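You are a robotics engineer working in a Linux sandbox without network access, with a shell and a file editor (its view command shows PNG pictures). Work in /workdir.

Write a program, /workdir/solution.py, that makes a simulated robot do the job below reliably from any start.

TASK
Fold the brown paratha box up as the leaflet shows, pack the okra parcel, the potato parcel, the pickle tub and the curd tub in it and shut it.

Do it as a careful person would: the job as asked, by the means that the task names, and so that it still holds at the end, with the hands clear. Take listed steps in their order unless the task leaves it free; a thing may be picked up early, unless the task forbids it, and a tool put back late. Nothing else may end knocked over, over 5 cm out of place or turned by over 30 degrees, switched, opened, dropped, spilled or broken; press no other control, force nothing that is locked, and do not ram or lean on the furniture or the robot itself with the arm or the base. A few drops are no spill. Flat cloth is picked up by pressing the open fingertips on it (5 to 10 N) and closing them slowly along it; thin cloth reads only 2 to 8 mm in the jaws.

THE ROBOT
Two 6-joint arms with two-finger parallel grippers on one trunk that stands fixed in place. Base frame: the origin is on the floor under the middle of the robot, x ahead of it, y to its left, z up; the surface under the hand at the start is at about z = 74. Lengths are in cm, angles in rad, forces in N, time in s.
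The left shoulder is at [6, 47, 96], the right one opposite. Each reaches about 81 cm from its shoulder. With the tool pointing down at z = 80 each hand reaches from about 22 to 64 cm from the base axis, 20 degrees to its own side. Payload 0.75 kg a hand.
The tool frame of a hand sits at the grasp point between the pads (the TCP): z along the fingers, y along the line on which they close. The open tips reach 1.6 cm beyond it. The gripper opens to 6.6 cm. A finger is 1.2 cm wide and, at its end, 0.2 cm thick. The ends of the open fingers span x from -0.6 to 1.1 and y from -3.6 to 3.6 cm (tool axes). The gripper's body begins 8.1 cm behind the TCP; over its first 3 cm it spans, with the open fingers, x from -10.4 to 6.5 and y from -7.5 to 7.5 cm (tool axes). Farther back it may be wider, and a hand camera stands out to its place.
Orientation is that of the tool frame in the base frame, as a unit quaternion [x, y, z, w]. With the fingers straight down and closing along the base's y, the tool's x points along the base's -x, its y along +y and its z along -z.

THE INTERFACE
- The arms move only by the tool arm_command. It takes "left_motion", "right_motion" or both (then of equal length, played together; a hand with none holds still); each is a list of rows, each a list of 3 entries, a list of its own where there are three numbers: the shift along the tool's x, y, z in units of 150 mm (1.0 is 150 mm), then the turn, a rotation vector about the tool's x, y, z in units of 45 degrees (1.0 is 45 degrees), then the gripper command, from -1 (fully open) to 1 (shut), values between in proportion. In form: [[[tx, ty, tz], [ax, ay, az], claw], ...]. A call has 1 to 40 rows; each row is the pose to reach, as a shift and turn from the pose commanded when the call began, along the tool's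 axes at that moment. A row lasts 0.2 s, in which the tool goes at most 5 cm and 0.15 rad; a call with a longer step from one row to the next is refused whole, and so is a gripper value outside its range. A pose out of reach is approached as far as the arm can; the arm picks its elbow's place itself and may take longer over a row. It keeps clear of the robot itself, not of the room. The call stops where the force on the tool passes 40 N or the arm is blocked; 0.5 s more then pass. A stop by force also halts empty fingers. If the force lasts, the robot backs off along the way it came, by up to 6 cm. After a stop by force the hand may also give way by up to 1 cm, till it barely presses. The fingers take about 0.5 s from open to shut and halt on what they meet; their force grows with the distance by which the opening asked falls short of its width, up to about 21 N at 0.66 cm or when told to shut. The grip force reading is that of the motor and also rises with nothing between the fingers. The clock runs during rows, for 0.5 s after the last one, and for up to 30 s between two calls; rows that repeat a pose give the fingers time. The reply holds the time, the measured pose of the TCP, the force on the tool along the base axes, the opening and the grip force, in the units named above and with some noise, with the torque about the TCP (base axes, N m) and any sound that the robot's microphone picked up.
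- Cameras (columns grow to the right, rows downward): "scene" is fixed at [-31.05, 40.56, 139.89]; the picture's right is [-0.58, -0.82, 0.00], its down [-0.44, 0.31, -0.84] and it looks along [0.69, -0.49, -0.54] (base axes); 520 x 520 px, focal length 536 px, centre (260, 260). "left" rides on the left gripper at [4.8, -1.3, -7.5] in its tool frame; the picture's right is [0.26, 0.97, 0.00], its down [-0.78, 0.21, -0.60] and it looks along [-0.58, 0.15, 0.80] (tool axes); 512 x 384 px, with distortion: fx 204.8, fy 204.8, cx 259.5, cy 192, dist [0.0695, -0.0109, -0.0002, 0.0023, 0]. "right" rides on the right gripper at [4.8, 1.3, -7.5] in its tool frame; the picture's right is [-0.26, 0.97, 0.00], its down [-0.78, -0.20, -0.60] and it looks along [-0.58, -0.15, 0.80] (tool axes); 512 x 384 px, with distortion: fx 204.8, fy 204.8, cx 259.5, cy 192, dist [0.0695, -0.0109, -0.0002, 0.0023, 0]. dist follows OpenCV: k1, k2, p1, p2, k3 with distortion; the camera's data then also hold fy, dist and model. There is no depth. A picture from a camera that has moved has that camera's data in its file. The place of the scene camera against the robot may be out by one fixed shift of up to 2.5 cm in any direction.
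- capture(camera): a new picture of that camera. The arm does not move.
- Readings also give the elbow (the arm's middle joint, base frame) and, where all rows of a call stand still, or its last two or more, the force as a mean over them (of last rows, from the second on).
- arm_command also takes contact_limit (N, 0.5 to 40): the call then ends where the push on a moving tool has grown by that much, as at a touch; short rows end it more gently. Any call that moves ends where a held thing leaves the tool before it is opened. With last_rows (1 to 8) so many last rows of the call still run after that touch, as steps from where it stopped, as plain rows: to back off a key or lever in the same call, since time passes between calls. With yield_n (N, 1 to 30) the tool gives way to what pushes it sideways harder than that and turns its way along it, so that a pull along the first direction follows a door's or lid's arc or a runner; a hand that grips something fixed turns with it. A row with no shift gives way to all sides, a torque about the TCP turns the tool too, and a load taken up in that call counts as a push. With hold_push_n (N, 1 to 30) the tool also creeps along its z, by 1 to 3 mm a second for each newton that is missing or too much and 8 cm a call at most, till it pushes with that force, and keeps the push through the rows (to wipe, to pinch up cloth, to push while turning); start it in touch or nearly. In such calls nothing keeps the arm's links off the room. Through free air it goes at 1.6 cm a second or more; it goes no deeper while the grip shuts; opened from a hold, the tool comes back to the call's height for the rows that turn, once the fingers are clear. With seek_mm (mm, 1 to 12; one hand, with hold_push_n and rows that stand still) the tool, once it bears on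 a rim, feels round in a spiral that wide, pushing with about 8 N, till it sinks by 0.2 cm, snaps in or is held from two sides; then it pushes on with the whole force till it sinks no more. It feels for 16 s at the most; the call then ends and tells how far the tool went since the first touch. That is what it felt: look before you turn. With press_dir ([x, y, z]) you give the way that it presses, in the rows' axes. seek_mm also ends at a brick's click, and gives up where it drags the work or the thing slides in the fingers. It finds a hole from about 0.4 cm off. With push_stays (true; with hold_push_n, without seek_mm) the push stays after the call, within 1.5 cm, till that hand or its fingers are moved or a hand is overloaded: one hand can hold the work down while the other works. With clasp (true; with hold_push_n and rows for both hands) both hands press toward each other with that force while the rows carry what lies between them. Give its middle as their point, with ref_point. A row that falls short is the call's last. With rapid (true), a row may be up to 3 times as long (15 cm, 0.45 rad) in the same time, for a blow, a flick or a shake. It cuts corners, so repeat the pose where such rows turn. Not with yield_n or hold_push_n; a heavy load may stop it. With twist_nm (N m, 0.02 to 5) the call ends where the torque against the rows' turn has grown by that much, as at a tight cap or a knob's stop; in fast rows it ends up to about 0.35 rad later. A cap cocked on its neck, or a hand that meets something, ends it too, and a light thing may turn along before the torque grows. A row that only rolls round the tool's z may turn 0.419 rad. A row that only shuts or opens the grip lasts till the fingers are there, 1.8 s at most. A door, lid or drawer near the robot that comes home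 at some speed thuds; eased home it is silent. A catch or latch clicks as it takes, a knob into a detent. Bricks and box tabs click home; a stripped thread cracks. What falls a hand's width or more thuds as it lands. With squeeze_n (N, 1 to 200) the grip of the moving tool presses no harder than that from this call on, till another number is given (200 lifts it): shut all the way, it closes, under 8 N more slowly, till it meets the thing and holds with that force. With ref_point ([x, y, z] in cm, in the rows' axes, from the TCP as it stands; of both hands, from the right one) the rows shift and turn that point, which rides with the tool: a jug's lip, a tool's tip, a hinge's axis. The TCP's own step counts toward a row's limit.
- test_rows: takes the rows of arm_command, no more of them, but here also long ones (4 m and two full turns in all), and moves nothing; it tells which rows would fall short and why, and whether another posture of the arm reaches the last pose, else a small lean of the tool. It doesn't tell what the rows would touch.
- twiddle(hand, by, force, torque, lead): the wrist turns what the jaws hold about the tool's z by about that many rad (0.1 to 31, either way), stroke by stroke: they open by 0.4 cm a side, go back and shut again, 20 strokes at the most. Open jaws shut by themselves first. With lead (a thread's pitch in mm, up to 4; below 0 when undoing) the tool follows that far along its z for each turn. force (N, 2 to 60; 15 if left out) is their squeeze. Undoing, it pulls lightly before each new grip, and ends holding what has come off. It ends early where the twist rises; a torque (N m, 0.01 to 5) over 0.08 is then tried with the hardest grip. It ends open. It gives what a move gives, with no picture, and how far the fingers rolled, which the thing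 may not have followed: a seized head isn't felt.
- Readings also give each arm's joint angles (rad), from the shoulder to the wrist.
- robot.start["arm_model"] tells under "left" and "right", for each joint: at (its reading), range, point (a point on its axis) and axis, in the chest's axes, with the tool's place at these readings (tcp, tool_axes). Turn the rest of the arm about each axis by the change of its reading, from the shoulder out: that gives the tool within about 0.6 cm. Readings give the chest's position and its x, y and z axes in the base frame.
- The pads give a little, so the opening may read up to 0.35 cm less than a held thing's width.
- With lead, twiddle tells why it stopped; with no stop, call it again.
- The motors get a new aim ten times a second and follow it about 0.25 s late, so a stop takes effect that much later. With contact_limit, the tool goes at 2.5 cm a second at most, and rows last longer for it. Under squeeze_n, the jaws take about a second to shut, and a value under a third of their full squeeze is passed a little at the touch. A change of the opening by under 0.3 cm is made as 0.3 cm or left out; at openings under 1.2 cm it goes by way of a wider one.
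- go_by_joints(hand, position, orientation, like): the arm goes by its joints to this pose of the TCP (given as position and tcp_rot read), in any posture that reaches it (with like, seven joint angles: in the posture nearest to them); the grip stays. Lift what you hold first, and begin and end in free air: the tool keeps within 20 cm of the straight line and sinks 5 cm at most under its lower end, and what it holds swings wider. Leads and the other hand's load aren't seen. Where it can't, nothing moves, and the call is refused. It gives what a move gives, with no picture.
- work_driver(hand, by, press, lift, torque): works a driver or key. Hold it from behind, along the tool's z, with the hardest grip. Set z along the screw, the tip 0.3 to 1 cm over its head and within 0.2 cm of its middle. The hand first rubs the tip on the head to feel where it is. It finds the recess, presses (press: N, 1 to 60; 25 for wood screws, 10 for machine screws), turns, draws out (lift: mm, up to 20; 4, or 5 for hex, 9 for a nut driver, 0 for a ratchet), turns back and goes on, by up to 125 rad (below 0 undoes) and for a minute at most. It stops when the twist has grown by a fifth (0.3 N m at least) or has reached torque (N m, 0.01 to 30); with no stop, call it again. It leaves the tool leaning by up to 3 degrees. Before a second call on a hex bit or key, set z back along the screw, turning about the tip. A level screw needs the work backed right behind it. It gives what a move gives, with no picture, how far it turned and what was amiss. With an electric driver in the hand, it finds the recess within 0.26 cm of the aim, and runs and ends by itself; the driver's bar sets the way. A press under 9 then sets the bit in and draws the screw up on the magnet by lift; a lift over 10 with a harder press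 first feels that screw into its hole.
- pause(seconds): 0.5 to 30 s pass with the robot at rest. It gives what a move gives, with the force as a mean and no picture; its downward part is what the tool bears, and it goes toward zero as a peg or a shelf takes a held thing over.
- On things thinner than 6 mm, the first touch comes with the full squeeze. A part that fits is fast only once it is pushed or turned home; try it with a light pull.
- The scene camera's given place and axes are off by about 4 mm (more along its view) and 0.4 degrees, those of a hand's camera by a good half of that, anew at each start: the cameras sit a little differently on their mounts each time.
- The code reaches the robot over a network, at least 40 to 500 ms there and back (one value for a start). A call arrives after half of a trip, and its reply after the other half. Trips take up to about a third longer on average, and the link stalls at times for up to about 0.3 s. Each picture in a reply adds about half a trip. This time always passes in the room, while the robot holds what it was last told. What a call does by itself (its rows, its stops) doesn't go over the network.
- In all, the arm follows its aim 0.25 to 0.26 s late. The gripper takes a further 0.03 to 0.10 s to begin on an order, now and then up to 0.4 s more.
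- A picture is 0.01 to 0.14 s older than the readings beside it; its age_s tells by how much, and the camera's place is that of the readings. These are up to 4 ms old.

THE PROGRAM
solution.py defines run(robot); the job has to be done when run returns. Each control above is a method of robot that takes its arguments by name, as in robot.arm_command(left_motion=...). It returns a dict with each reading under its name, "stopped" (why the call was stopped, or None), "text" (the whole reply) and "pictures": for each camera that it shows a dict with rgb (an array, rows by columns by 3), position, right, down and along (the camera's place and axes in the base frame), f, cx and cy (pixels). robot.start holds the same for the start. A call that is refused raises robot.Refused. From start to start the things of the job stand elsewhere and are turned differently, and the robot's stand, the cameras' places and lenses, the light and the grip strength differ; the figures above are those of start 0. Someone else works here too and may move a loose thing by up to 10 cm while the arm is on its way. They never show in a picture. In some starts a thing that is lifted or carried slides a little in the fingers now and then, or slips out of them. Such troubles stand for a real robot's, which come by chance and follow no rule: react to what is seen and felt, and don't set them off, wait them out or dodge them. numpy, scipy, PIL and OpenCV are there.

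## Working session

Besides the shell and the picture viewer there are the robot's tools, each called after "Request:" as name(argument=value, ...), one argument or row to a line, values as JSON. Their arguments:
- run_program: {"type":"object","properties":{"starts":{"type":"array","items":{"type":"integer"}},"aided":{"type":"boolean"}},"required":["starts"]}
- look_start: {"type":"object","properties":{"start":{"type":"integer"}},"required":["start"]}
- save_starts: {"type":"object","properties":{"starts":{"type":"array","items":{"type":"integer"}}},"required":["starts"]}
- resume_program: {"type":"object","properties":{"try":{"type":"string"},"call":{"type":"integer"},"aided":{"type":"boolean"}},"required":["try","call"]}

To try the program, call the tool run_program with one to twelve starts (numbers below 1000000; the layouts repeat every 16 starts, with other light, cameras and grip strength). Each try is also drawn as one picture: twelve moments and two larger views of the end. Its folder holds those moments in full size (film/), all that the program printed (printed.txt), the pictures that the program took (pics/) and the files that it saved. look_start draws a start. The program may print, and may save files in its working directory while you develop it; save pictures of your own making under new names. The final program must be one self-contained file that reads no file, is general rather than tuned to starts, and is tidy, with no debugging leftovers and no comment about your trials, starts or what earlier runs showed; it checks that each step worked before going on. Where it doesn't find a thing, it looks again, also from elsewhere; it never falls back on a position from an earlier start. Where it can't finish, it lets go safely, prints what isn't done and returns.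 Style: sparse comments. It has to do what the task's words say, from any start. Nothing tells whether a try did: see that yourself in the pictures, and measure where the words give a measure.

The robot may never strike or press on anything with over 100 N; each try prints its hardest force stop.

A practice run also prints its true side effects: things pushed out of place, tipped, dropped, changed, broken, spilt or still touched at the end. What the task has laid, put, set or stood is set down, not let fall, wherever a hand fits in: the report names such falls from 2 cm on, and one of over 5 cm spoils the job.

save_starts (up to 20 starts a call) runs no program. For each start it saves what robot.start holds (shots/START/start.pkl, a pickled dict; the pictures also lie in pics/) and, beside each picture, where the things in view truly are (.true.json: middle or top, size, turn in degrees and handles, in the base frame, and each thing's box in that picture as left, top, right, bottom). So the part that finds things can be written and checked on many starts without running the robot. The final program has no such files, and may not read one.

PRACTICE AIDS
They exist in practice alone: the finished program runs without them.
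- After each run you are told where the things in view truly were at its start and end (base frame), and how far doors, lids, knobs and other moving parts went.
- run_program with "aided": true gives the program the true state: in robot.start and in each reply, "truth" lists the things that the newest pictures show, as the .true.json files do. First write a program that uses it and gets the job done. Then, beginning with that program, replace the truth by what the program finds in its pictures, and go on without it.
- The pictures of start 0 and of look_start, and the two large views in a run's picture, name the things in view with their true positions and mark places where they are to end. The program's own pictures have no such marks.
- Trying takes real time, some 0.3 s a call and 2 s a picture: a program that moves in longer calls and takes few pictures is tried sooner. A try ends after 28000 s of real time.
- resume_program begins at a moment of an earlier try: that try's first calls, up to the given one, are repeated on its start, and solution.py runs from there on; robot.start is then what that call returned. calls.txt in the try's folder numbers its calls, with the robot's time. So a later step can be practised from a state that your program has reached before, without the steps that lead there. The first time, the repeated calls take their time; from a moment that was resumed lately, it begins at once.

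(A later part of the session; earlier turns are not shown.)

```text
truly, at the end (base frame, cm): brown paratha box middle [39.4, -16.3, 74.1], turned -171.0 degrees; okra parcel middle [36.2, 13.4, 75.7], turned -8.0 degrees; brown paratha box inside top [39.5, -16.4, 74.2], turned -171.0 degrees; potato parcel middle [42.9, 12.6, 75.7], turned -6.0 degrees; pickle tub middle [37.6, 25.6, 75.8], turned -7.0 degrees; curd tub middle [44.7, 24.7, 75.8], turned -7.0 degrees; brown paratha box back wall middle [41.4, -28.7, 74.1], turned to 0.1 degrees (shut 90.0, open 0.0); brown paratha box right side middle [27.4, -18.1, 74.1], turned to 0.1 degrees (shut 90.0, open 0.0); brown paratha box right back ear middle [29.3, -30.5, 74.1], turned to 0.3 degrees (shut 90.0, open 0.0); brown paratha box left side middle [51.5, -14.4, 74.1], turned to 0.2 degrees (shut 90.0, open 0.0); brown paratha box front wall middle [37.5, -3.8, 74.1], turned to 0.1 degrees (shut 90.0, open 0.0); brown paratha box left back ear middle [53.4, -26.8, 74.1], turned to 0.1 degrees (shut 90.0, open 0.0); brown paratha box right front ear middle [25.5, -5.6, 74.1], turned to 0.0 degrees (shut 90.0, open 0.0); brown paratha box wall top middle [37.1, -1.0, 74.1], turned to -0.1 degrees (shut 90.0, open 0.0); brown paratha box lid middle [43.2, -40.8, 74.1], turned to -0.1 degrees (shut 90.0, open 0.0); brown paratha box left front ear middle [49.5, -1.9, 74.1], turned to 0.2 degrees (shut 90.0, open 0.0)
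truly, parts that move: brown paratha box right front ear turns from 90 (shut) to 0 (open) degrees: -0 at the start, -0.1 to 1.3 on the way, 0 at the end; brown paratha box front wall turns from 90 (shut) to 0 (open) degrees: 0.1 at the start, -5.5 to 1.6 on the way, 0.1 at the end; brown paratha box right side turns from 90 (shut) to 0 (open) degrees: -0 at the start, -0 to 0.1 on the way, 0.1 at the end; brown paratha box wall top turns from 90 (shut) to 0 (open) degrees: -0.1 at the start, -1.1 to 2.1 on the way, -0.1 at the end; brown paratha box inner wall turns from 90 (shut) to 0 (open) degrees: -0.1 at the start, -0.6 to 0.1 on the way, -0.3 at the end; brown paratha box left front ear turns from 90 (shut) to 0 (open) degrees: -0 at the start, -0 to 1.3 on the way, 0.2 at the end; brown paratha box right back ear turns from 90 (shut) to 0 (open) degrees: -0 at the start, -0.1 to 0.5 on the way, 0.3 at the end; brown paratha box left side turns from 90 (shut) to 0 (open) degrees: 0 at the start, 0 to 0.2 on the way, 0.2 at the end

start 15: the program ran to its end; ended at 466 s after 299 calls; force stops 0; side effects: none; picture: runs/076_start15/film.png
truly, at the start (base frame, cm): brown paratha box middle [35.1, -20.5, 74.1], turned -175.0 degrees; okra parcel middle [49.2, 15.7, 75.6], turned 96.0 degrees; brown paratha box inside top [35.1, -20.6, 74.2], turned -175.0 degrees; potato parcel middle [48.3, 22.5, 75.6], turned 98.0 degrees; pickle tub middle [37.0, 14.0, 75.8], turned 97.0 degrees; curd tub middle [36.1, 21.1, 75.8], turned 97.0 degrees; brown paratha box front wall middle [34.1, -7.9, 74.1], turned to -0.0 degrees (shut 90.0, open 0.0); brown paratha box wall top middle [33.8, -5.1, 74.1], turned to -0.0 degrees (shut 90.0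, open 0.0); brown paratha box inner wall middle [33.6, -2.3, 74.1], turned to -0.0 degrees (shut 90.0, open 0.0); order tray middle [44.0, 18.5, 74.6], turned 97.0 degrees; brown paratha box right front ear middle [21.9, -8.9, 74.1], turned to -0.0 degrees (shut 90.0, open 0.0); brown paratha box left front ear middle [46.2, -6.9, 74.1], turned to -0.0 degrees (shut 90.0, open 0.0); brown paratha box right side middle [22.9, -21.5, 74.1], turned to 0.0 degrees (shut 90.0, open 0.0); brown paratha box left side middle [47.3, -19.5, 74.1], turned to 0.0 degrees (shut 90.0, open 0.0); brown paratha box back wall middle [36.1, -33.0, 74.1], turned to -0.0 degrees (shut 90.0, open 0.0); brown paratha box right back ear middle [24.0, -33.9, 74.1], turned to 0.0 degrees (shut 90.0, open 0.0)
truly, at the end (base frame, cm): brown paratha box middle [26.8, -22.2, 74.1], turned -173.0 degrees; okra parcel middle [49.2, 15.7, 75.6], turned 96.0 degrees; brown paratha box inside top [26.8, -22.3, 74.2], turned -173.0 degrees; potato parcel middle [48.3, 22.5, 75.6], turned 98.0 degrees; pickle tub middle [37.0, 14.0, 75.8], turned 97.0 degrees; curd tub middle [36.1, 21.1, 75.8], turned 97.0 degrees; brown paratha box lid middle [29.8, -46.8, 74.1], turned to 0.0 degrees (shut 90.0, open 0.0); brown paratha box back wall middle [28.3, -34.7, 74.1], turned to -0.0 degrees (shut 90.0, open 0.0); brown paratha box left lid wing middle [41.1, -45.8, 74.1], turned to 1.1 degrees (shut 90.0, open 0.0); brown paratha box right lid wing middle [18.5, -48.5, 74.1], turned to 0.6 degrees (shut 90.0, open 0.0); brown paratha box lid flap middle [31.2, -58.5, 74.2], turned to 1.3 degrees (shut 90.0, open 0.0); brown paratha box left back ear middle [40.4, -33.1, 74.1], turned to 0.4 degrees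 (shut 90.0, open 0.0); brown paratha box right back ear middle [16.2, -36.0, 74.1], turned to 0.4 degrees (shut 90.0, open 0.0); brown paratha box left side middle [39.0, -20.7, 74.1], turned to 0.3 degrees (shut 90.0, open 0.0); brown paratha box right side middle [14.7, -23.6, 74.1], turned to 0.5 degrees (shut 90.0, open 0.0); brown paratha box front wall middle [25.3, -9.7, 74.1], turned to 0.1 degrees (shut 90.0, open 0.0)
truly, parts that move: brown paratha box front wall turns from 90 (shut) to 0 (open) degrees: -0 at the start, -0 to 1.6 on the way, 0.1 at the end; brown paratha box wall top turns from 90 (shut) to 0 (open) degrees: -0 at the start, -0 to 0.3 on the way, 0.3 at the end; brown paratha box inner wall turns from 90 (shut) to 0 (open) degrees: -0 at the start, -0 to 0.2 on the way, 0.2 at the end; brown paratha box right front ear turns from 90 (shut) to 0 (open) degrees: -0 at the start, -4.3 to 1.2 on the way, 1 at the end; brown paratha box left front ear turns from 90 (shut) to 0 (open) degrees: -0 at the start, -0 to 0.9 on the way, 0.7 at the end; brown paratha box right side turns from 90 (shut) to 0 (open) degrees: 0 at the start, 0 to 1.2 on the way, 0.5 at the end; brown paratha box left side turns from 90 (shut) to 0 (open) degrees: 0 at the start, 0 to 0.4 on the way, 0.3 at the end; brown paratha box back wall turns from 90 (shut) to 0 (open) degrees: -0 at the start, -3.3 to 3.7 on the way, -0 at the end

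start 19: the program ran to its end; ended at 650 s after 422 calls; force stops 2, the hardest at 40 N; side effects: none; picture: runs/076_start19/film.png
truly, at the start (base frame, cm): brown paratha box middle [36.3, -29.7, 74.1], turned -166.0 degrees; okra parcel middle [37.1, 1.5, 75.6], turned 24.0 degrees; brown paratha box inside top [36.4, -29.8, 74.2], turned -166.0 degrees; potato parcel middle [43.2, 4.3, 75.6], turned 26.0 degrees; pickle tub middle [31.7, 12.6, 75.8], turned 25.0 degrees; curd tub middle [38.3, 15.6, 75.8], turned 25.0 degrees; order tray middle [38.1, 7.3, 74.6], turned 25.0 degrees; brown paratha box inner wall middle [32.1, -12.0, 74.1], turned to 0.0 degrees (shut 90.0, open 0.0); brown paratha box left side middle [48.2, -26.8, 74.1], turned to 0.0 degrees (shut 90.0, open 0.0); brown paratha box wall top middle [32.7, -14.7, 74.1], turned to -0.0 degrees (shut 90.0, open 0.0); brown paratha box front wall middle [33.4, -17.4, 74.1], turned to -0.0 degrees (shut 90.0, open 0.0); brown paratha box left front ear middle [45.2, -14.5, 74.1], turned to -0.0 degrees (shut 90.0, open 0.0); brown paratha box back wall middle [39.3, -41.9, 74.1], turned to -0.0 degrees (shut 90.0, open 0.0); leaflet middle [65.5, -32.9, 87.3], turned -85.0 degrees; brown paratha box right side middle [24.5, -32.5, 74.1], turned to 0.0 degrees (shut 90.0, open 0.0); brown paratha box left back ear middle [51.1, -39.0, 74.1], turned to 0.0 degrees (shut 90.0, open 0.0)
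truly, at the end (base frame, cm): brown paratha box middle [30.1, -31.1, 74.1], turned -174.0 degrees; okra parcel middle [37.1, 1.5, 75.6], turned 24.0 degrees; brown paratha box inside top [30.1, -31.2, 74.2], turned -174.0 degrees; potato parcel middle [43.2, 4.3, 75.6], turned 26.0 degrees; pickle tub middle [31.7, 12.6, 75.8], turned 25.0 degrees; curd tub middle [38.3, 15.6, 75.8], turned 25.0 degrees; brown paratha box lid middle [32.5, -55.7, 74.1], turned to 0.1 degrees (shut 90.0, open 0.0); brown paratha box back wall middle [31.3, -43.6, 74.1], turned to -0.1 degrees (shut 90.0, open 0.0); brown paratha box left lid wing middle [43.9, -55.0, 74.1], turned to 0.9 degrees (shut 90.0, open 0.0); brown paratha box right lid wing middle [21.3, -57.2, 74.1], turned to 0.4 degrees (shut 90.0, open 0.0); brown paratha box left back ear middle [43.4, -42.3, 74.2], turned to 0.9 degrees (shut 90.0, open 0.0); brown paratha box right back ear middle [19.2, -44.7, 74.2], turned to 0.9 degrees (shut 90.0, open 0.0); brown paratha box lid flap middle [33.7, -67.4, 74.1], turned to 0.5 degrees (shut 90.0, open 0.0); brown paratha box left side middle [42.2, -29.8, 74.1], turned to 0.3 degrees (shut 90.0, open 0.0); brown paratha box right side middle [17.9, -32.3, 74.1], turned to 0.3 degrees (shut 90.0, open 0.0); brown paratha box front wall middle [28.8, -18.5, 74.1], turned to 0.7 degrees (shut 90.0, open 0.0)
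truly, parts that move: brown paratha box inner wall turns from 90 (shut) to 0 (open) degrees: 0 at the start, 0 to 0.3 on the way, 0.2 at the end; brown paratha box left side turns from 90 (shut) to 0 (open) degrees: 0 at the start, 0 to 0.4 on the way, 0.3 at the end; brown paratha box wall top turns from 90 (shut) to 0 (open) degrees: -0 at the start, -0 to 0.4 on the way, 0.4 at the end; brown paratha box front wall turns from 90 (shut) to 0 (open) degrees: -0 at the start, -0 to 1.6 on the way, 0.7 at the end; brown paratha box left front ear turns from 90 (shut) to 0 (open) degrees: -0 at the start, -0 to 1.2 on the way, 1.2 at the end; brown paratha box back wall turns from 90 (shut) to 0 (open) degrees: -0 at the start, -3.9 to 3.4 on the way, -0.1 at the end; brown paratha box right side turns from 90 (shut) to 0 (open) degrees: 0 at the start, 0 to 0.3 on the way, 0.3 at the end; brown paratha box left back ear turns from 90 (shut) to 0 (open) degrees: 0 at the start, 0 to 1.3 on the way, 0.9 at the end

start 20: the program ran to its end; ended at 644 s after 314 calls; force stops 1, the hardest at 40 N; side effects: none; picture: runs/076_start20/film.png
truly, at the start (base frame, cm): brown paratha box middle [43.6, -25.6, 74.1], turned 175.0 degrees; okra parcel middle [63.8, 14.5, 75.6], turned 148.0 degrees; brown paratha box inside top [43.6, -25.7, 74.2], turned 175.0 degrees; potato parcel middle [58.0, 18.1, 75.6], turned 149.0 degrees; pickle tub middle [57.6, 3.9, 75.8], turned 149.0 degrees; curd tub middle [51.4, 7.7, 75.8], turned 149.0 degrees; brown paratha box right front ear middle [32.6, -11.9, 74.1], turned to -0.0 degrees (shut 90.0, open 0.0); brown paratha box right side middle [31.4, -24.5, 74.1], turned to 0.0 degrees (shut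 90.0, open 0.0); brown paratha box front wall middle [44.7, -13.1, 74.1], turned to -0.0 degrees (shut 90.0, open 0.0); brown paratha box wall top middle [45.0, -10.3, 74.1], turned to -0.0 degrees (shut 90.0, open 0.0); brown paratha box inner wall middle [45.2, -7.5, 74.1], turned to -0.0 degrees (shut 90.0, open 0.0); brown paratha box right back ear middle [30.3, -37.0, 74.1], turned to 0.0 degrees (shut 90.0, open 0.0); brown paratha box left front ear middle [56.9, -14.1, 74.1], turned to -0.0 degrees (shut 90.0, open 0.0); brown paratha box back wall middle [42.5, -38.1, 74.1], turned to -0.0 degrees (shut 90.0, open 0.0); brown paratha box left side middle [55.8, -26.7, 74.1], turned to 0.0 degrees (shut 90.0, open 0.0); order tray middle [58.4, 12.2, 74.6], turned 149.0 degrees
truly, at the end (base frame, cm): brown paratha box middle [36.0, -26.7, 74.1], turned 174.0 degrees; okra parcel middle [63.8, 14.5, 75.6], turned 148.0 degrees; brown paratha box inside top [36.0, -26.8, 74.2], turned 174.0 degrees; potato parcel middle [58.0, 18.1, 75.6], turned 149.0 degrees; pickle tub middle [57.6, 3.9, 75.8], turned 149.0 degrees; curd tub middle [51.4, 7.7, 75.8], turned 149.0 degrees; brown paratha box back wall middle [34.7, -39.2, 74.1], turned to 0.0 degrees (shut 90.0, open 0.0); brown paratha box left side middle [48.1, -27.9, 74.1], turned to 0.7 degrees (shut 90.0, open 0.0); brown paratha box right side middle [23.9, -25.4, 74.1], turned to 0.6 degrees (shut 90.0, open 0.0); brown paratha box left back ear middle [46.8, -40.4, 74.2], turned to 0.9 degrees (shut 90.0, open 0.0); brown paratha box right back ear middle [22.6, -37.8, 74.2], turned to 0.7 degrees (shut 90.0, open 0.0); brown paratha box front wall middle [37.3, -14.2, 74.1], turned to 0.0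 degrees (shut 90.0, open 0.0); brown paratha box wall top middle [37.6, -11.3, 74.1], turned to 0.1 degrees (shut 90.0, open 0.0); brown paratha box left front ear middle [49.5, -15.4, 74.1], turned to 0.2 degrees (shut 90.0, open 0.0); brown paratha box right front ear middle [25.2, -12.8, 74.1], turned to 0.0 degrees (shut 90.0, open 0.0); brown paratha box inner wall middle [37.9, -8.6, 74.1], turned to 0.0 degrees (shut 90.0, open 0.0)
truly, parts that move: brown paratha box right front ear turns from 90 (shut) to 0 (open) degrees: -0 at the start, -0 to 1.2 on the way, 0 at the end; brown paratha box right side turns from 90 (shut) to 0 (open) degrees: 0 at the start, 0 to 1.2 on the way, 0.6 at the end; brown paratha box front wall turns from 90 (shut) to 0 (open) degrees: -0 at the start, -0 to 1.4 on the way, 0 at the end; brown paratha box wall top turns from 90 (shut) to 0 (open) degrees: -0 at the start, -0 to 0.3 on the way, 0.1 at the end; brown paratha box inner wall turns from 90 (shut) to 0 (open) degrees: -0 at the start, -0 to 0.2 on the way, 0 at the end; brown paratha box right back ear turns from 90 (shut) to 0 (open) degrees: 0 at the start, 0 to 1.2 on the way, 0.7 at the end; brown paratha box left front ear turns from 90 (shut) to 0 (open) degrees: -0 at the start, -0 to 1.2 on the way, 0.2 at the end; brown paratha box back wall turns from 90 (shut) to 0 (open) degrees: -0 at the start, -3.2 to 3.5 on the way, 0 at the end

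start 22: the program ran to its end; ended at 648 s after 379 calls; force stops 4, the hardest at 46 N; side effects: none; picture: runs/076_start22/film.png
truly, at the start (base frame, cm): brown paratha box middle [38.6, -13.0, 74.1], turned 173.0 degrees; okra parcel middle [44.7, 30.8, 75.6], turned -138.0 degrees; brown paratha box inside top [38.6, -13.1, 74.2], turned 173.0 degrees; potato parcel middle [39.7, 26.2, 75.6], turned -136.0 degrees; pickle tub middle [53.2, 21.9, 75.8], turned -137.0 degrees; curd tub middle [47.9, 17.0, 75.8], turned -137.0 degrees; brown paratha box right side middle [26.5, -11.6, 74.1], turned to 0.0 degrees (shut 90.0, open 0.0); brown paratha box right front ear middle [28.0, 1.0, 74.1], turned to -0.0 degrees (shut 90.0, open 0.0); brown paratha box front wall middle [40.1, -0.5, 74.1], turned to -0.0 degrees (shut 90.0, open 0.0); brown paratha box wall top middle [40.4, 2.3, 74.1], turned to -0.0 degrees (shut 90.0, open 0.0); brown paratha box inner wall middle [40.8, 5.1, 74.1], turned to -0.0 degrees (shut 90.0, open 0.0); brown paratha box right back ear middle [25.0, -24.0, 74.1], turned to 0.0 degrees (shut 90.0, open 0.0); order tray middle [45.5, 25.0, 74.6], turned -137.0 degrees; brown paratha box back wall middle [37.1, -25.5, 74.1], turned to -0.0 degrees (shut 90.0, open 0.0); brown paratha box left side middle [50.7, -14.5, 74.1], turned to 0.0 degrees (shut 90.0, open 0.0); brown paratha box left front ear middle [52.2, -1.9, 74.1], turned to -0.0 degrees (shut 90.0, open 0.0)
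truly, at the end (base frame, cm): brown paratha box middle [30.3, -13.8, 74.1], turned -177.0 degrees; okra parcel middle [44.7, 30.8, 75.6], turned -138.0 degrees; brown paratha box inside top [30.4, -13.9, 74.2], turned -177.0 degrees; potato parcel middle [39.7, 26.2, 75.6], turned -136.0 degrees; pickle tub middle [53.2, 21.9, 75.8], turned -137.0 degrees; curd tub middle [47.9, 17.0, 75.8], turned -137.0 degrees; brown paratha box back wall middle [30.9, -26.3, 74.1], turned to 0.0 degrees (shut 90.0, open 0.0); brown paratha box left side middle [42.5, -13.2, 74.1], turned to 0.2 degrees (shut 90.0, open 0.0); brown paratha box right side middle [18.2, -14.4, 74.2], turned to 1.1 degrees (shut 90.0, open 0.0); brown paratha box left back ear middle [43.1, -25.7, 74.2], turned to 0.8 degrees (shut 90.0, open 0.0); brown paratha box right back ear middle [18.8, -26.8, 74.2], turned to 0.8 degrees (shut 90.0, open 0.0); brown paratha box front wall middle [29.7, -1.2, 74.1], turned to 0.1 degrees (shut 90.0, open 0.0); brown paratha box wall top middle [29.6, 1.6, 74.1], turned to 0.2 degrees (shut 90.0, open 0.0); brown paratha box left front ear middle [41.9, -0.6, 74.1], turned to 0.5 degrees (shut 90.0, open 0.0); brown paratha box right front ear middle [17.6, -1.7, 74.2], turned to 0.6 degrees (shut 90.0, open 0.0); brown paratha box lid middle [31.5, -38.5, 74.1], turned to -0.0 degrees (shut 90.0, open 0.0)
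truly, parts that move: brown paratha box right side turns from 90 (shut) to 0 (open) degrees: 0 at the start, 0 to 1.2 on the way, 1.1 at the end; brown paratha box right front ear turns from 90 (shut) to 0 (open) degrees: -0 at the start, -0 to 1.2 on the way, 0.6 at the end; brown paratha box front wall turns from 90 (shut) to 0 (open) degrees: -0 at the start, -0.2 to 0.8 on the way, 0.1 at the end; brown paratha box wall top turns from 90 (shut) to 0 (open) degrees: -0 at the start, -0 to 0.3 on the way, 0.2 at the end; brown paratha box inner wall turns from 90 (shut) to 0 (open) degrees: -0 at the start, -0 to 0.2 on the way, 0.2 at the end; brown paratha box right back ear turns from 90 (shut) to 0 (open) degrees: 0 at the start, 0 to 1.1 on the way, 0.8 at the end; brown paratha box back wall turns from 90 (shut) to 0 (open) degrees: -0 at the start, -3.3 to 2.1 on the way, 0 at the end; brown paratha box left side turns from 90 (shut) to 0 (open) degrees: 0 at the start, 0 to 0.2 on the way, 0.2 at the end

start 27: the program ran to its end; ended at 647 s after 344 calls; force stops 4, the hardest at 45 N; side effects: none; picture: runs/076_start27/film.png
truly, at the start (base frame, cm): brown paratha box middle [41.9, -17.5, 74.1], turned -179.0 degrees; okra parcel middle [46.7, 21.5, 75.6], turned 119.0 degrees; brown paratha box inside top [41.9, -17.7, 74.2], turned -179.0 degrees; potato parcel middle [43.3, 27.4, 75.6], turned 121.0 degrees; pickle tub middle [36.1, 15.2, 75.8], turned 120.0 degrees; curd tub middle [32.5, 21.5, 75.8], turned 120.0 degrees; brown paratha box right front ear middle [29.5, -5.1, 74.1], turned to -0.0 degrees (shut 90.0, open 0.0); brown paratha box right side middle [29.7, -17.7, 74.1], turned to 0.0 degrees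 (shut 90.0, open 0.0); brown paratha box front wall middle [41.7, -5.0, 74.1], turned to -0.0 degrees (shut 90.0, open 0.0); brown paratha box wall top middle [41.6, -2.1, 74.1], turned to -0.0 degrees (shut 90.0, open 0.0); brown paratha box inner wall middle [41.6, 0.7, 74.1], turned to -0.0 degrees (shut 90.0, open 0.0); order tray middle [40.8, 22.1, 74.6], turned 120.0 degrees; brown paratha box right back ear middle [29.9, -30.2, 74.1], turned to 0.0 degrees (shut 90.0, open 0.0); brown paratha box left front ear middle [53.8, -4.7, 74.1], turned to -0.0 degrees (shut 90.0, open 0.0); brown paratha box back wall middle [42.1, -30.1, 74.1], turned to -0.0 degrees (shut 90.0, open 0.0); brown paratha box left side middle [54.1, -17.4, 74.1], turned to 0.0 degrees (shut 90.0, open 0.0)
truly, at the end (base frame, cm): brown paratha box middle [37.4, -18.0, 74.1], turned 179.0 degrees; okra parcel middle [46.7, 21.5, 75.6], turned 119.0 degrees; brown paratha box inside top [37.4, -18.1, 74.2], turned 179.0 degrees; potato parcel middle [43.3, 27.4, 75.6], turned 121.0 degrees; pickle tub middle [36.1, 15.2, 75.8], turned 120.0 degrees; curd tub middle [32.5, 21.5, 75.8], turned 120.0 degrees; brown paratha box lid middle [37.1, -42.7, 74.1], turned to 0.1 degrees (shut 90.0, open 0.0); brown paratha box back wall middle [37.3, -30.5, 74.1], turned to -0.1 degrees (shut 90.0, open 0.0); brown paratha box right lid wing middle [25.8, -43.0, 74.1], turned to 0.7 degrees (shut 90.0, open 0.0); brown paratha box left lid wing middle [48.5, -43.2, 74.1], turned to 0.9 degrees (shut 90.0, open 0.0); brown paratha box right back ear middle [25.1, -30.3, 74.2], turned to 0.9 degrees (shut 90.0, open 0.0); brown paratha box lid flap middle [37.0, -54.5, 74.1], turned to 1.2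 degrees (shut 90.0, open 0.0); brown paratha box left back ear middle [49.4, -30.6, 74.2], turned to 1.0 degrees (shut 90.0, open 0.0); brown paratha box right side middle [25.2, -17.8, 74.1], turned to 0.5 degrees (shut 90.0, open 0.0); brown paratha box left side middle [49.6, -18.1, 74.1], turned to 1.0 degrees (shut 90.0, open 0.0); order tray middle [40.8, 22.1, 74.6], turned 120.0 degrees
truly, parts that move: brown paratha box right front ear turns from 90 (shut) to 0 (open) degrees: -0 at the start, -0 to 0.9 on the way, 0.2 at the end; brown paratha box right side turns from 90 (shut) to 0 (open) degrees: 0 at the start, 0 to 1.1 on the way, 0.5 at the end; brown paratha box front wall turns from 90 (shut) to 0 (open) degrees: -0 at the start, -0 to 0.7 on the way, 0 at the end; brown paratha box wall top turns from 90 (shut) to 0 (open) degrees: -0 at the start, -0 to 0.4 on the way, 0 at the end; brown paratha box inner wall turns from 90 (shut) to 0 (open) degrees: -0 at the start, -0 to 0.1 on the way, 0.1 at the end; brown paratha box right back ear turns from 90 (shut) to 0 (open) degrees: 0 at the start, -0.1 to 1.1 on the way, 0.9 at the end; brown paratha box left front ear turns from 90 (shut) to 0 (open) degrees: -0 at the start, -0 to 0.9 on the way, 0.2 at the end; brown paratha box back wall turns from 90 (shut) to 0 (open) degrees: -0 at the start, -3.4 to 3.6 on the way, -0.1 at the end

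start 29: the program ran to its end; ended at 646 s after 385 calls; force stops 2, the hardest at 41 N; side effects: none; picture: runs/076_start29/film.png
truly, at the start (base frame, cm): brown paratha box middle [39.3, -15.7, 74.1], turned -170.0 degrees; okra parcel middle [36.0, 13.5, 75.7], turned -9.0 degrees; brown paratha box inside top [39.3, -15.8, 74.2], turned -170.0 degrees; potato parcel middle [42.7, 12.6, 75.7], turned -7.0 degrees; pickle tub middle [37.4, 25.7, 75.8], turned -8.0 degrees; curd tub middle [44.6, 24.8, 75.8], turned -8.0 degrees; brown paratha box right front ear middle [25.2, -5.2, 74.1], turned to -0.0 degrees (shut 90.0, open 0.0); brown paratha box front wall middle [37.2, -3.3, 74.1], turned to 0.1 degrees (shut 90.0, open 0.0); brown paratha box wall top middle [36.7, -0.5, 74.1], turned to -0.1 degrees (shut 90.0, open 0.0); order tray middle [40.0, 17.8, 74.8], turned -8.0 degrees; brown paratha box inner wall middle [36.3, 2.3, 74.1], turned to -0.1 degrees (shut 90.0, open 0.0); brown paratha box right side middle [27.2, -17.7, 74.1], turned to -0.0 degrees (shut 90.0, open 0.0); brown paratha box left front ear middle [49.2, -1.2, 74.1], turned to -0.0 degrees (shut 90.0, open 0.0); brown paratha box right back ear middle [29.3, -30.0, 74.1], turned to -0.0 degrees (shut 90.0, open 0.0); brown paratha box left side middle [51.3, -13.7, 74.1], turned to 0.0 degrees (shut 90.0, open 0.0); brown paratha box back wall middle [41.4, -28.1, 74.1], turned to 0.0 degrees (shut 90.0, open 0.0)
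truly, at the end (base frame, cm): brown paratha box middle [42.2, -16.0, 74.1], turned -168.0 degrees; okra parcel middle [37.2, 13.6, 75.7], turned -5.0 degrees; brown paratha box inside top [42.2, -16.1, 74.2], turned -168.0 degrees; potato parcel middle [43.9, 13.1, 75.7], turned -3.0 degrees; pickle tub middle [37.9, 25.9, 75.8], turned -4.0 degrees; curd tub middle [45.0, 25.4, 75.8], turned -4.0 degrees; brown paratha box back wall middle [44.8, -28.3, 74.1], turned to 0.0 degrees (shut 90.0, open 0.0); brown paratha box right side middle [30.2, -18.6, 74.1], turned to 0.1 degrees (shut 90.0, open 0.0); brown paratha box left side middle [54.1, -13.4, 74.1], turned to 0.3 degrees (shut 90.0, open 0.0); brown paratha box right back ear middle [32.9, -30.8, 74.1], turned to 0.2 degrees (shut 90.0, open 0.0); brown paratha box left back ear middle [56.7, -25.6, 74.2], turned to 0.9 degrees (shut 90.0, open 0.0); brown paratha box front wall middle [39.5, -3.7, 74.1], turned to 0.1 degrees (shut 90.0, open 0.0); brown paratha box wall top middle [38.9, -0.9, 74.1], turned to -0.1 degrees (shut 90.0, open 0.0); brown paratha box right front ear middle [27.6, -6.2, 74.1], turned to 0.6 degrees (shut 90.0, open 0.0); brown paratha box left front ear middle [51.4, -1.1, 74.2], turned to 1.0 degrees (shut 90.0, open 0.0); brown paratha box lid middle [47.4, -40.2, 74.1], turned to -0.0 degrees (shut 90.0, open 0.0)
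truly, parts that move: brown paratha box right front ear turns from 90 (shut) to 0 (open) degrees: -0 at the start, -0.1 to 1.2 on the way, 0.6 at the end; brown paratha box front wall turns from 90 (shut) to 0 (open) degrees: 0.1 at the start, -6.1 to 0.4 on the way, 0.1 at the end; brown paratha box wall top turns from 90 (shut) to 0 (open) degrees: -0.1 at the start, -1.5 to 0.2 on the way, -0.1 at the end; brown paratha box inner wall turns from 90 (shut) to 0 (open) degrees: -0.1 at the start, -1.1 to -0 on the way, -0.1 at the end; brown paratha box right side turns from 90 (shut) to 0 (open) degrees: -0 at the start, -0 to 0.3 on the way, 0.1 at the end; brown paratha box left front ear turns from 90 (shut) to 0 (open) degrees: -0 at the start, -0 to 1.3 on the way, 1 at the end; brown paratha box right back ear turns from 90 (shut) to 0 (open) degrees: -0 at the start, -0 to 0.4 on the way, 0.2 at the end; brown paratha box left side turns from 90 (shut) to 0 (open) degrees: 0 at the start, 0 to 0.3 on the way, 0.3 at the end
```

```bash
cd /workdir/src; wc -l *.py | head -60; ls /workdir/runs | tail -14; cat probes/hook.py
```

```text
    16 b0.py
    26 b1.py
    15 b2.py
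    24 b3.py
    13 c1.py
    15 cks.py
   158 dbg.py
     4 ed.py
   103 eyes.py
     8 f1.py
    16 f10.py
    33 f11.py
     9 f2.py
    28 f3.py
    29 f4.py
    28 f5.py
    23 f6.py
    27 f7.py
    21 f8.py
    15 f9.py
    23 folds.py
    14 h1.py
   113 items.py
    60 job.py
    19 k1.py
     7 k2.py
    15 k3.py
    21 k4.py
     3 k5.py
   170 kin.py
    21 lg.py
    15 lg2.py
    38 lib.py
    14 main.py
    17 o1.py
    27 o2.py
    19 o3.py
    17 o4.py
    19 p1.py
    17 p2.py
   312 pack.py
    16 ph.py
    10 plot.py
    11 r1.py
   191 rig.py
    34 room.py
   332 see.py
   335 shop.py
    21 smoke_probe.py
    20 t1.py
    34 t10.py
    81 t11.py
     7 t12.py
     8 t13.py
     9 t14.py
     9 t15.py
    23 t16.py
    17 t17.py
    12 t2.py
    26 t3.py
075_start6
075_start7
076_start11
076_start13
076_start15
076_start19
076_start20
076_start22
076_start27
076_start29
076_start3
076_start4
076_start6
076_start8

import json
def lifted():
    b = SPY.truth.get("brown paratha box", {})
    now = lambda n: abs(SPY.truth.get(n, {}).get("now", 0))
    return max(10 * (b.get("centre", (0, 0, 74.1))[2] - 74.1), b.get("tilt", 0) or 0, now("back wall"), now("lid"))
def trial(w, rnd, out_file):
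    rig, hand, card = w.rig, w.hand, w.card
    if "brown paratha box" in SPY.truth: card.state[[0, 1, 5]] = true_state(card)[[0, 1, 5]]
    for _ in range(120):
        panel, s, skew = rnd.choice(("lid", "lid", "floor")), w.s, rnd.choice((0, 0, 0, 20, -20))
        k = Crease(card, (-2.5 * s, -22 if panel == "lid" else -4), (s, 0), s, skew)
        if min(w.shop.room.hand_slack(rig.arms[hand], *k.pose(-1, 0, 0.2, l, g)[:2]) for l, g in ((-10, 6.6), (48, 4), (48, 6.6))) > 0.8: break
    else: return False
    F = rnd.choice((18, 26, 33)); act = rnd.choice(("none", "out", "in", "stroke", "stroke", "open", "open", "stroke+open", "stroke+open"))
    L = rnd.choice((3, 10, 20, 34, 48)) if act in ("none", "out", "in") else rnd.choice((30, 48, 48))
    L0, g0 = (3, 6.2) if "stroke" in act else (L, 4.2)
    rec = dict(call=SPY.calls, panel=panel, s=s, skew=skew, F=F, act=act, L=L); w.trim = np.zeros(3)
    if np.linalg.norm(rig.goal(hand)[0] - k.point) > 9 or np.linalg.norm(rotvec(rig.goal(hand)[1].T @ k.pose(-1, 0, 0, L0, g0)[1])) > 1.2: w.shop.fly(hand, *k.pose(-1, 0, 3, L0, g0))
    w.move(k.pose(-1, 0, 2.5, L0, g0), k.pose(-1, 0, 0.5, L0, g0), turn=0.14, squeeze_n=200)
    ok, hs, Fs = True, [], []
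    def press(ways, push, **o):
        done = w.bear(k, ways, push, **o); hs.append(round(w.tip(k, -1)[1], 3)); Fs.append(rig.force(hand).round().tolist()); return done
    for f in (6, 14): ok = ok and press([k.pose(-1, 0, 0.17, L0, g0)] * 2, -f * UP)
    if act in ("none", "open"): ok = ok and press([k.pose(-1, 0, 0.17, L, g0)] * 3, -F * UP)
    if act in ("out", "in"): ok = ok and press([k.pose(-1, 0, 0.17, L, g0)] + [k.pose(-1, 0.9 if act == "out" else -0.9, 0.17, L, g0)], -F * UP + 8 * k.out * (1 if act == "out" else -1), step=0.25)
    if "stroke" in act: ok = ok and press([k.pose(-1, 0, 0.17, l, g) for l, g in zip(np.linspace(3, L, 15), np.linspace(6.2, 4.2, 15))], -F * UP - 4 * k.out)
    along, gap = w.tip(k, -1)[0], rig.gap(hand)
    if "open" in act: ok = ok and press([k.pose(-1, along, 0.17, L, g) for g in np.arange(FULL_GAP, gap, -0.4)[::-1]], -(F - 8) * UP)
    gap = rig.gap(hand)
    rig.move(hand, k.pose(-1, along, 1.0, L, gap), k.pose(-1, along, 2.6, L, gap))
    rec.update(ok=ok, hs=hs, Fs=Fs, up=lifted())
    if rec["up"] > 1.5:
        for n in range(3):
            rig.move(hand, k.pose(-1, along, 0.6, L, gap), k.pose(-1, along, 0.6, 0, gap))
            rig.move(hand, *[k.pose(1, along + gap, 0.17, -l, gap) for l in (0, 4, 8, 12, 16)], push=-(8 + 6 * n) * UP, at=k.offset(1, gap))
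            rig.move(hand, k.pose(1, along + gap, 2.6, -10, gap))
            rec["strip"] = n + 1
            if lifted() < 1.5: break
        rec["after"] = lifted()
    print(json.dumps(rec, default=float), file=out_file)
    return rec.get("after", 0) < 1.5

def run(robot):
    global SPY
    SPY = Spy(robot); job = SPY.job = Job(SPY)
    job.survey(); shop, rig = job.shop, job.rig
    rnd = random.Random(int(1000 * robot.start["right_position"][0]))
    rig.park("left", shop.over)
    w = Work(shop); w.s = -1
    out_file = open("hooks.txt", "w", buffering=1)
    bad = 0
    while rig.reading["time"] < 640 and bad < 6:
        if rig.reading["time"] > 380 and w.s < 0 and not bad: w.s = 1
        try:
            if not trial(w, rnd, out_file): bad += 1; w.s = -w.s
        except Balked:
            shop.withdraw()
    log("END")
```

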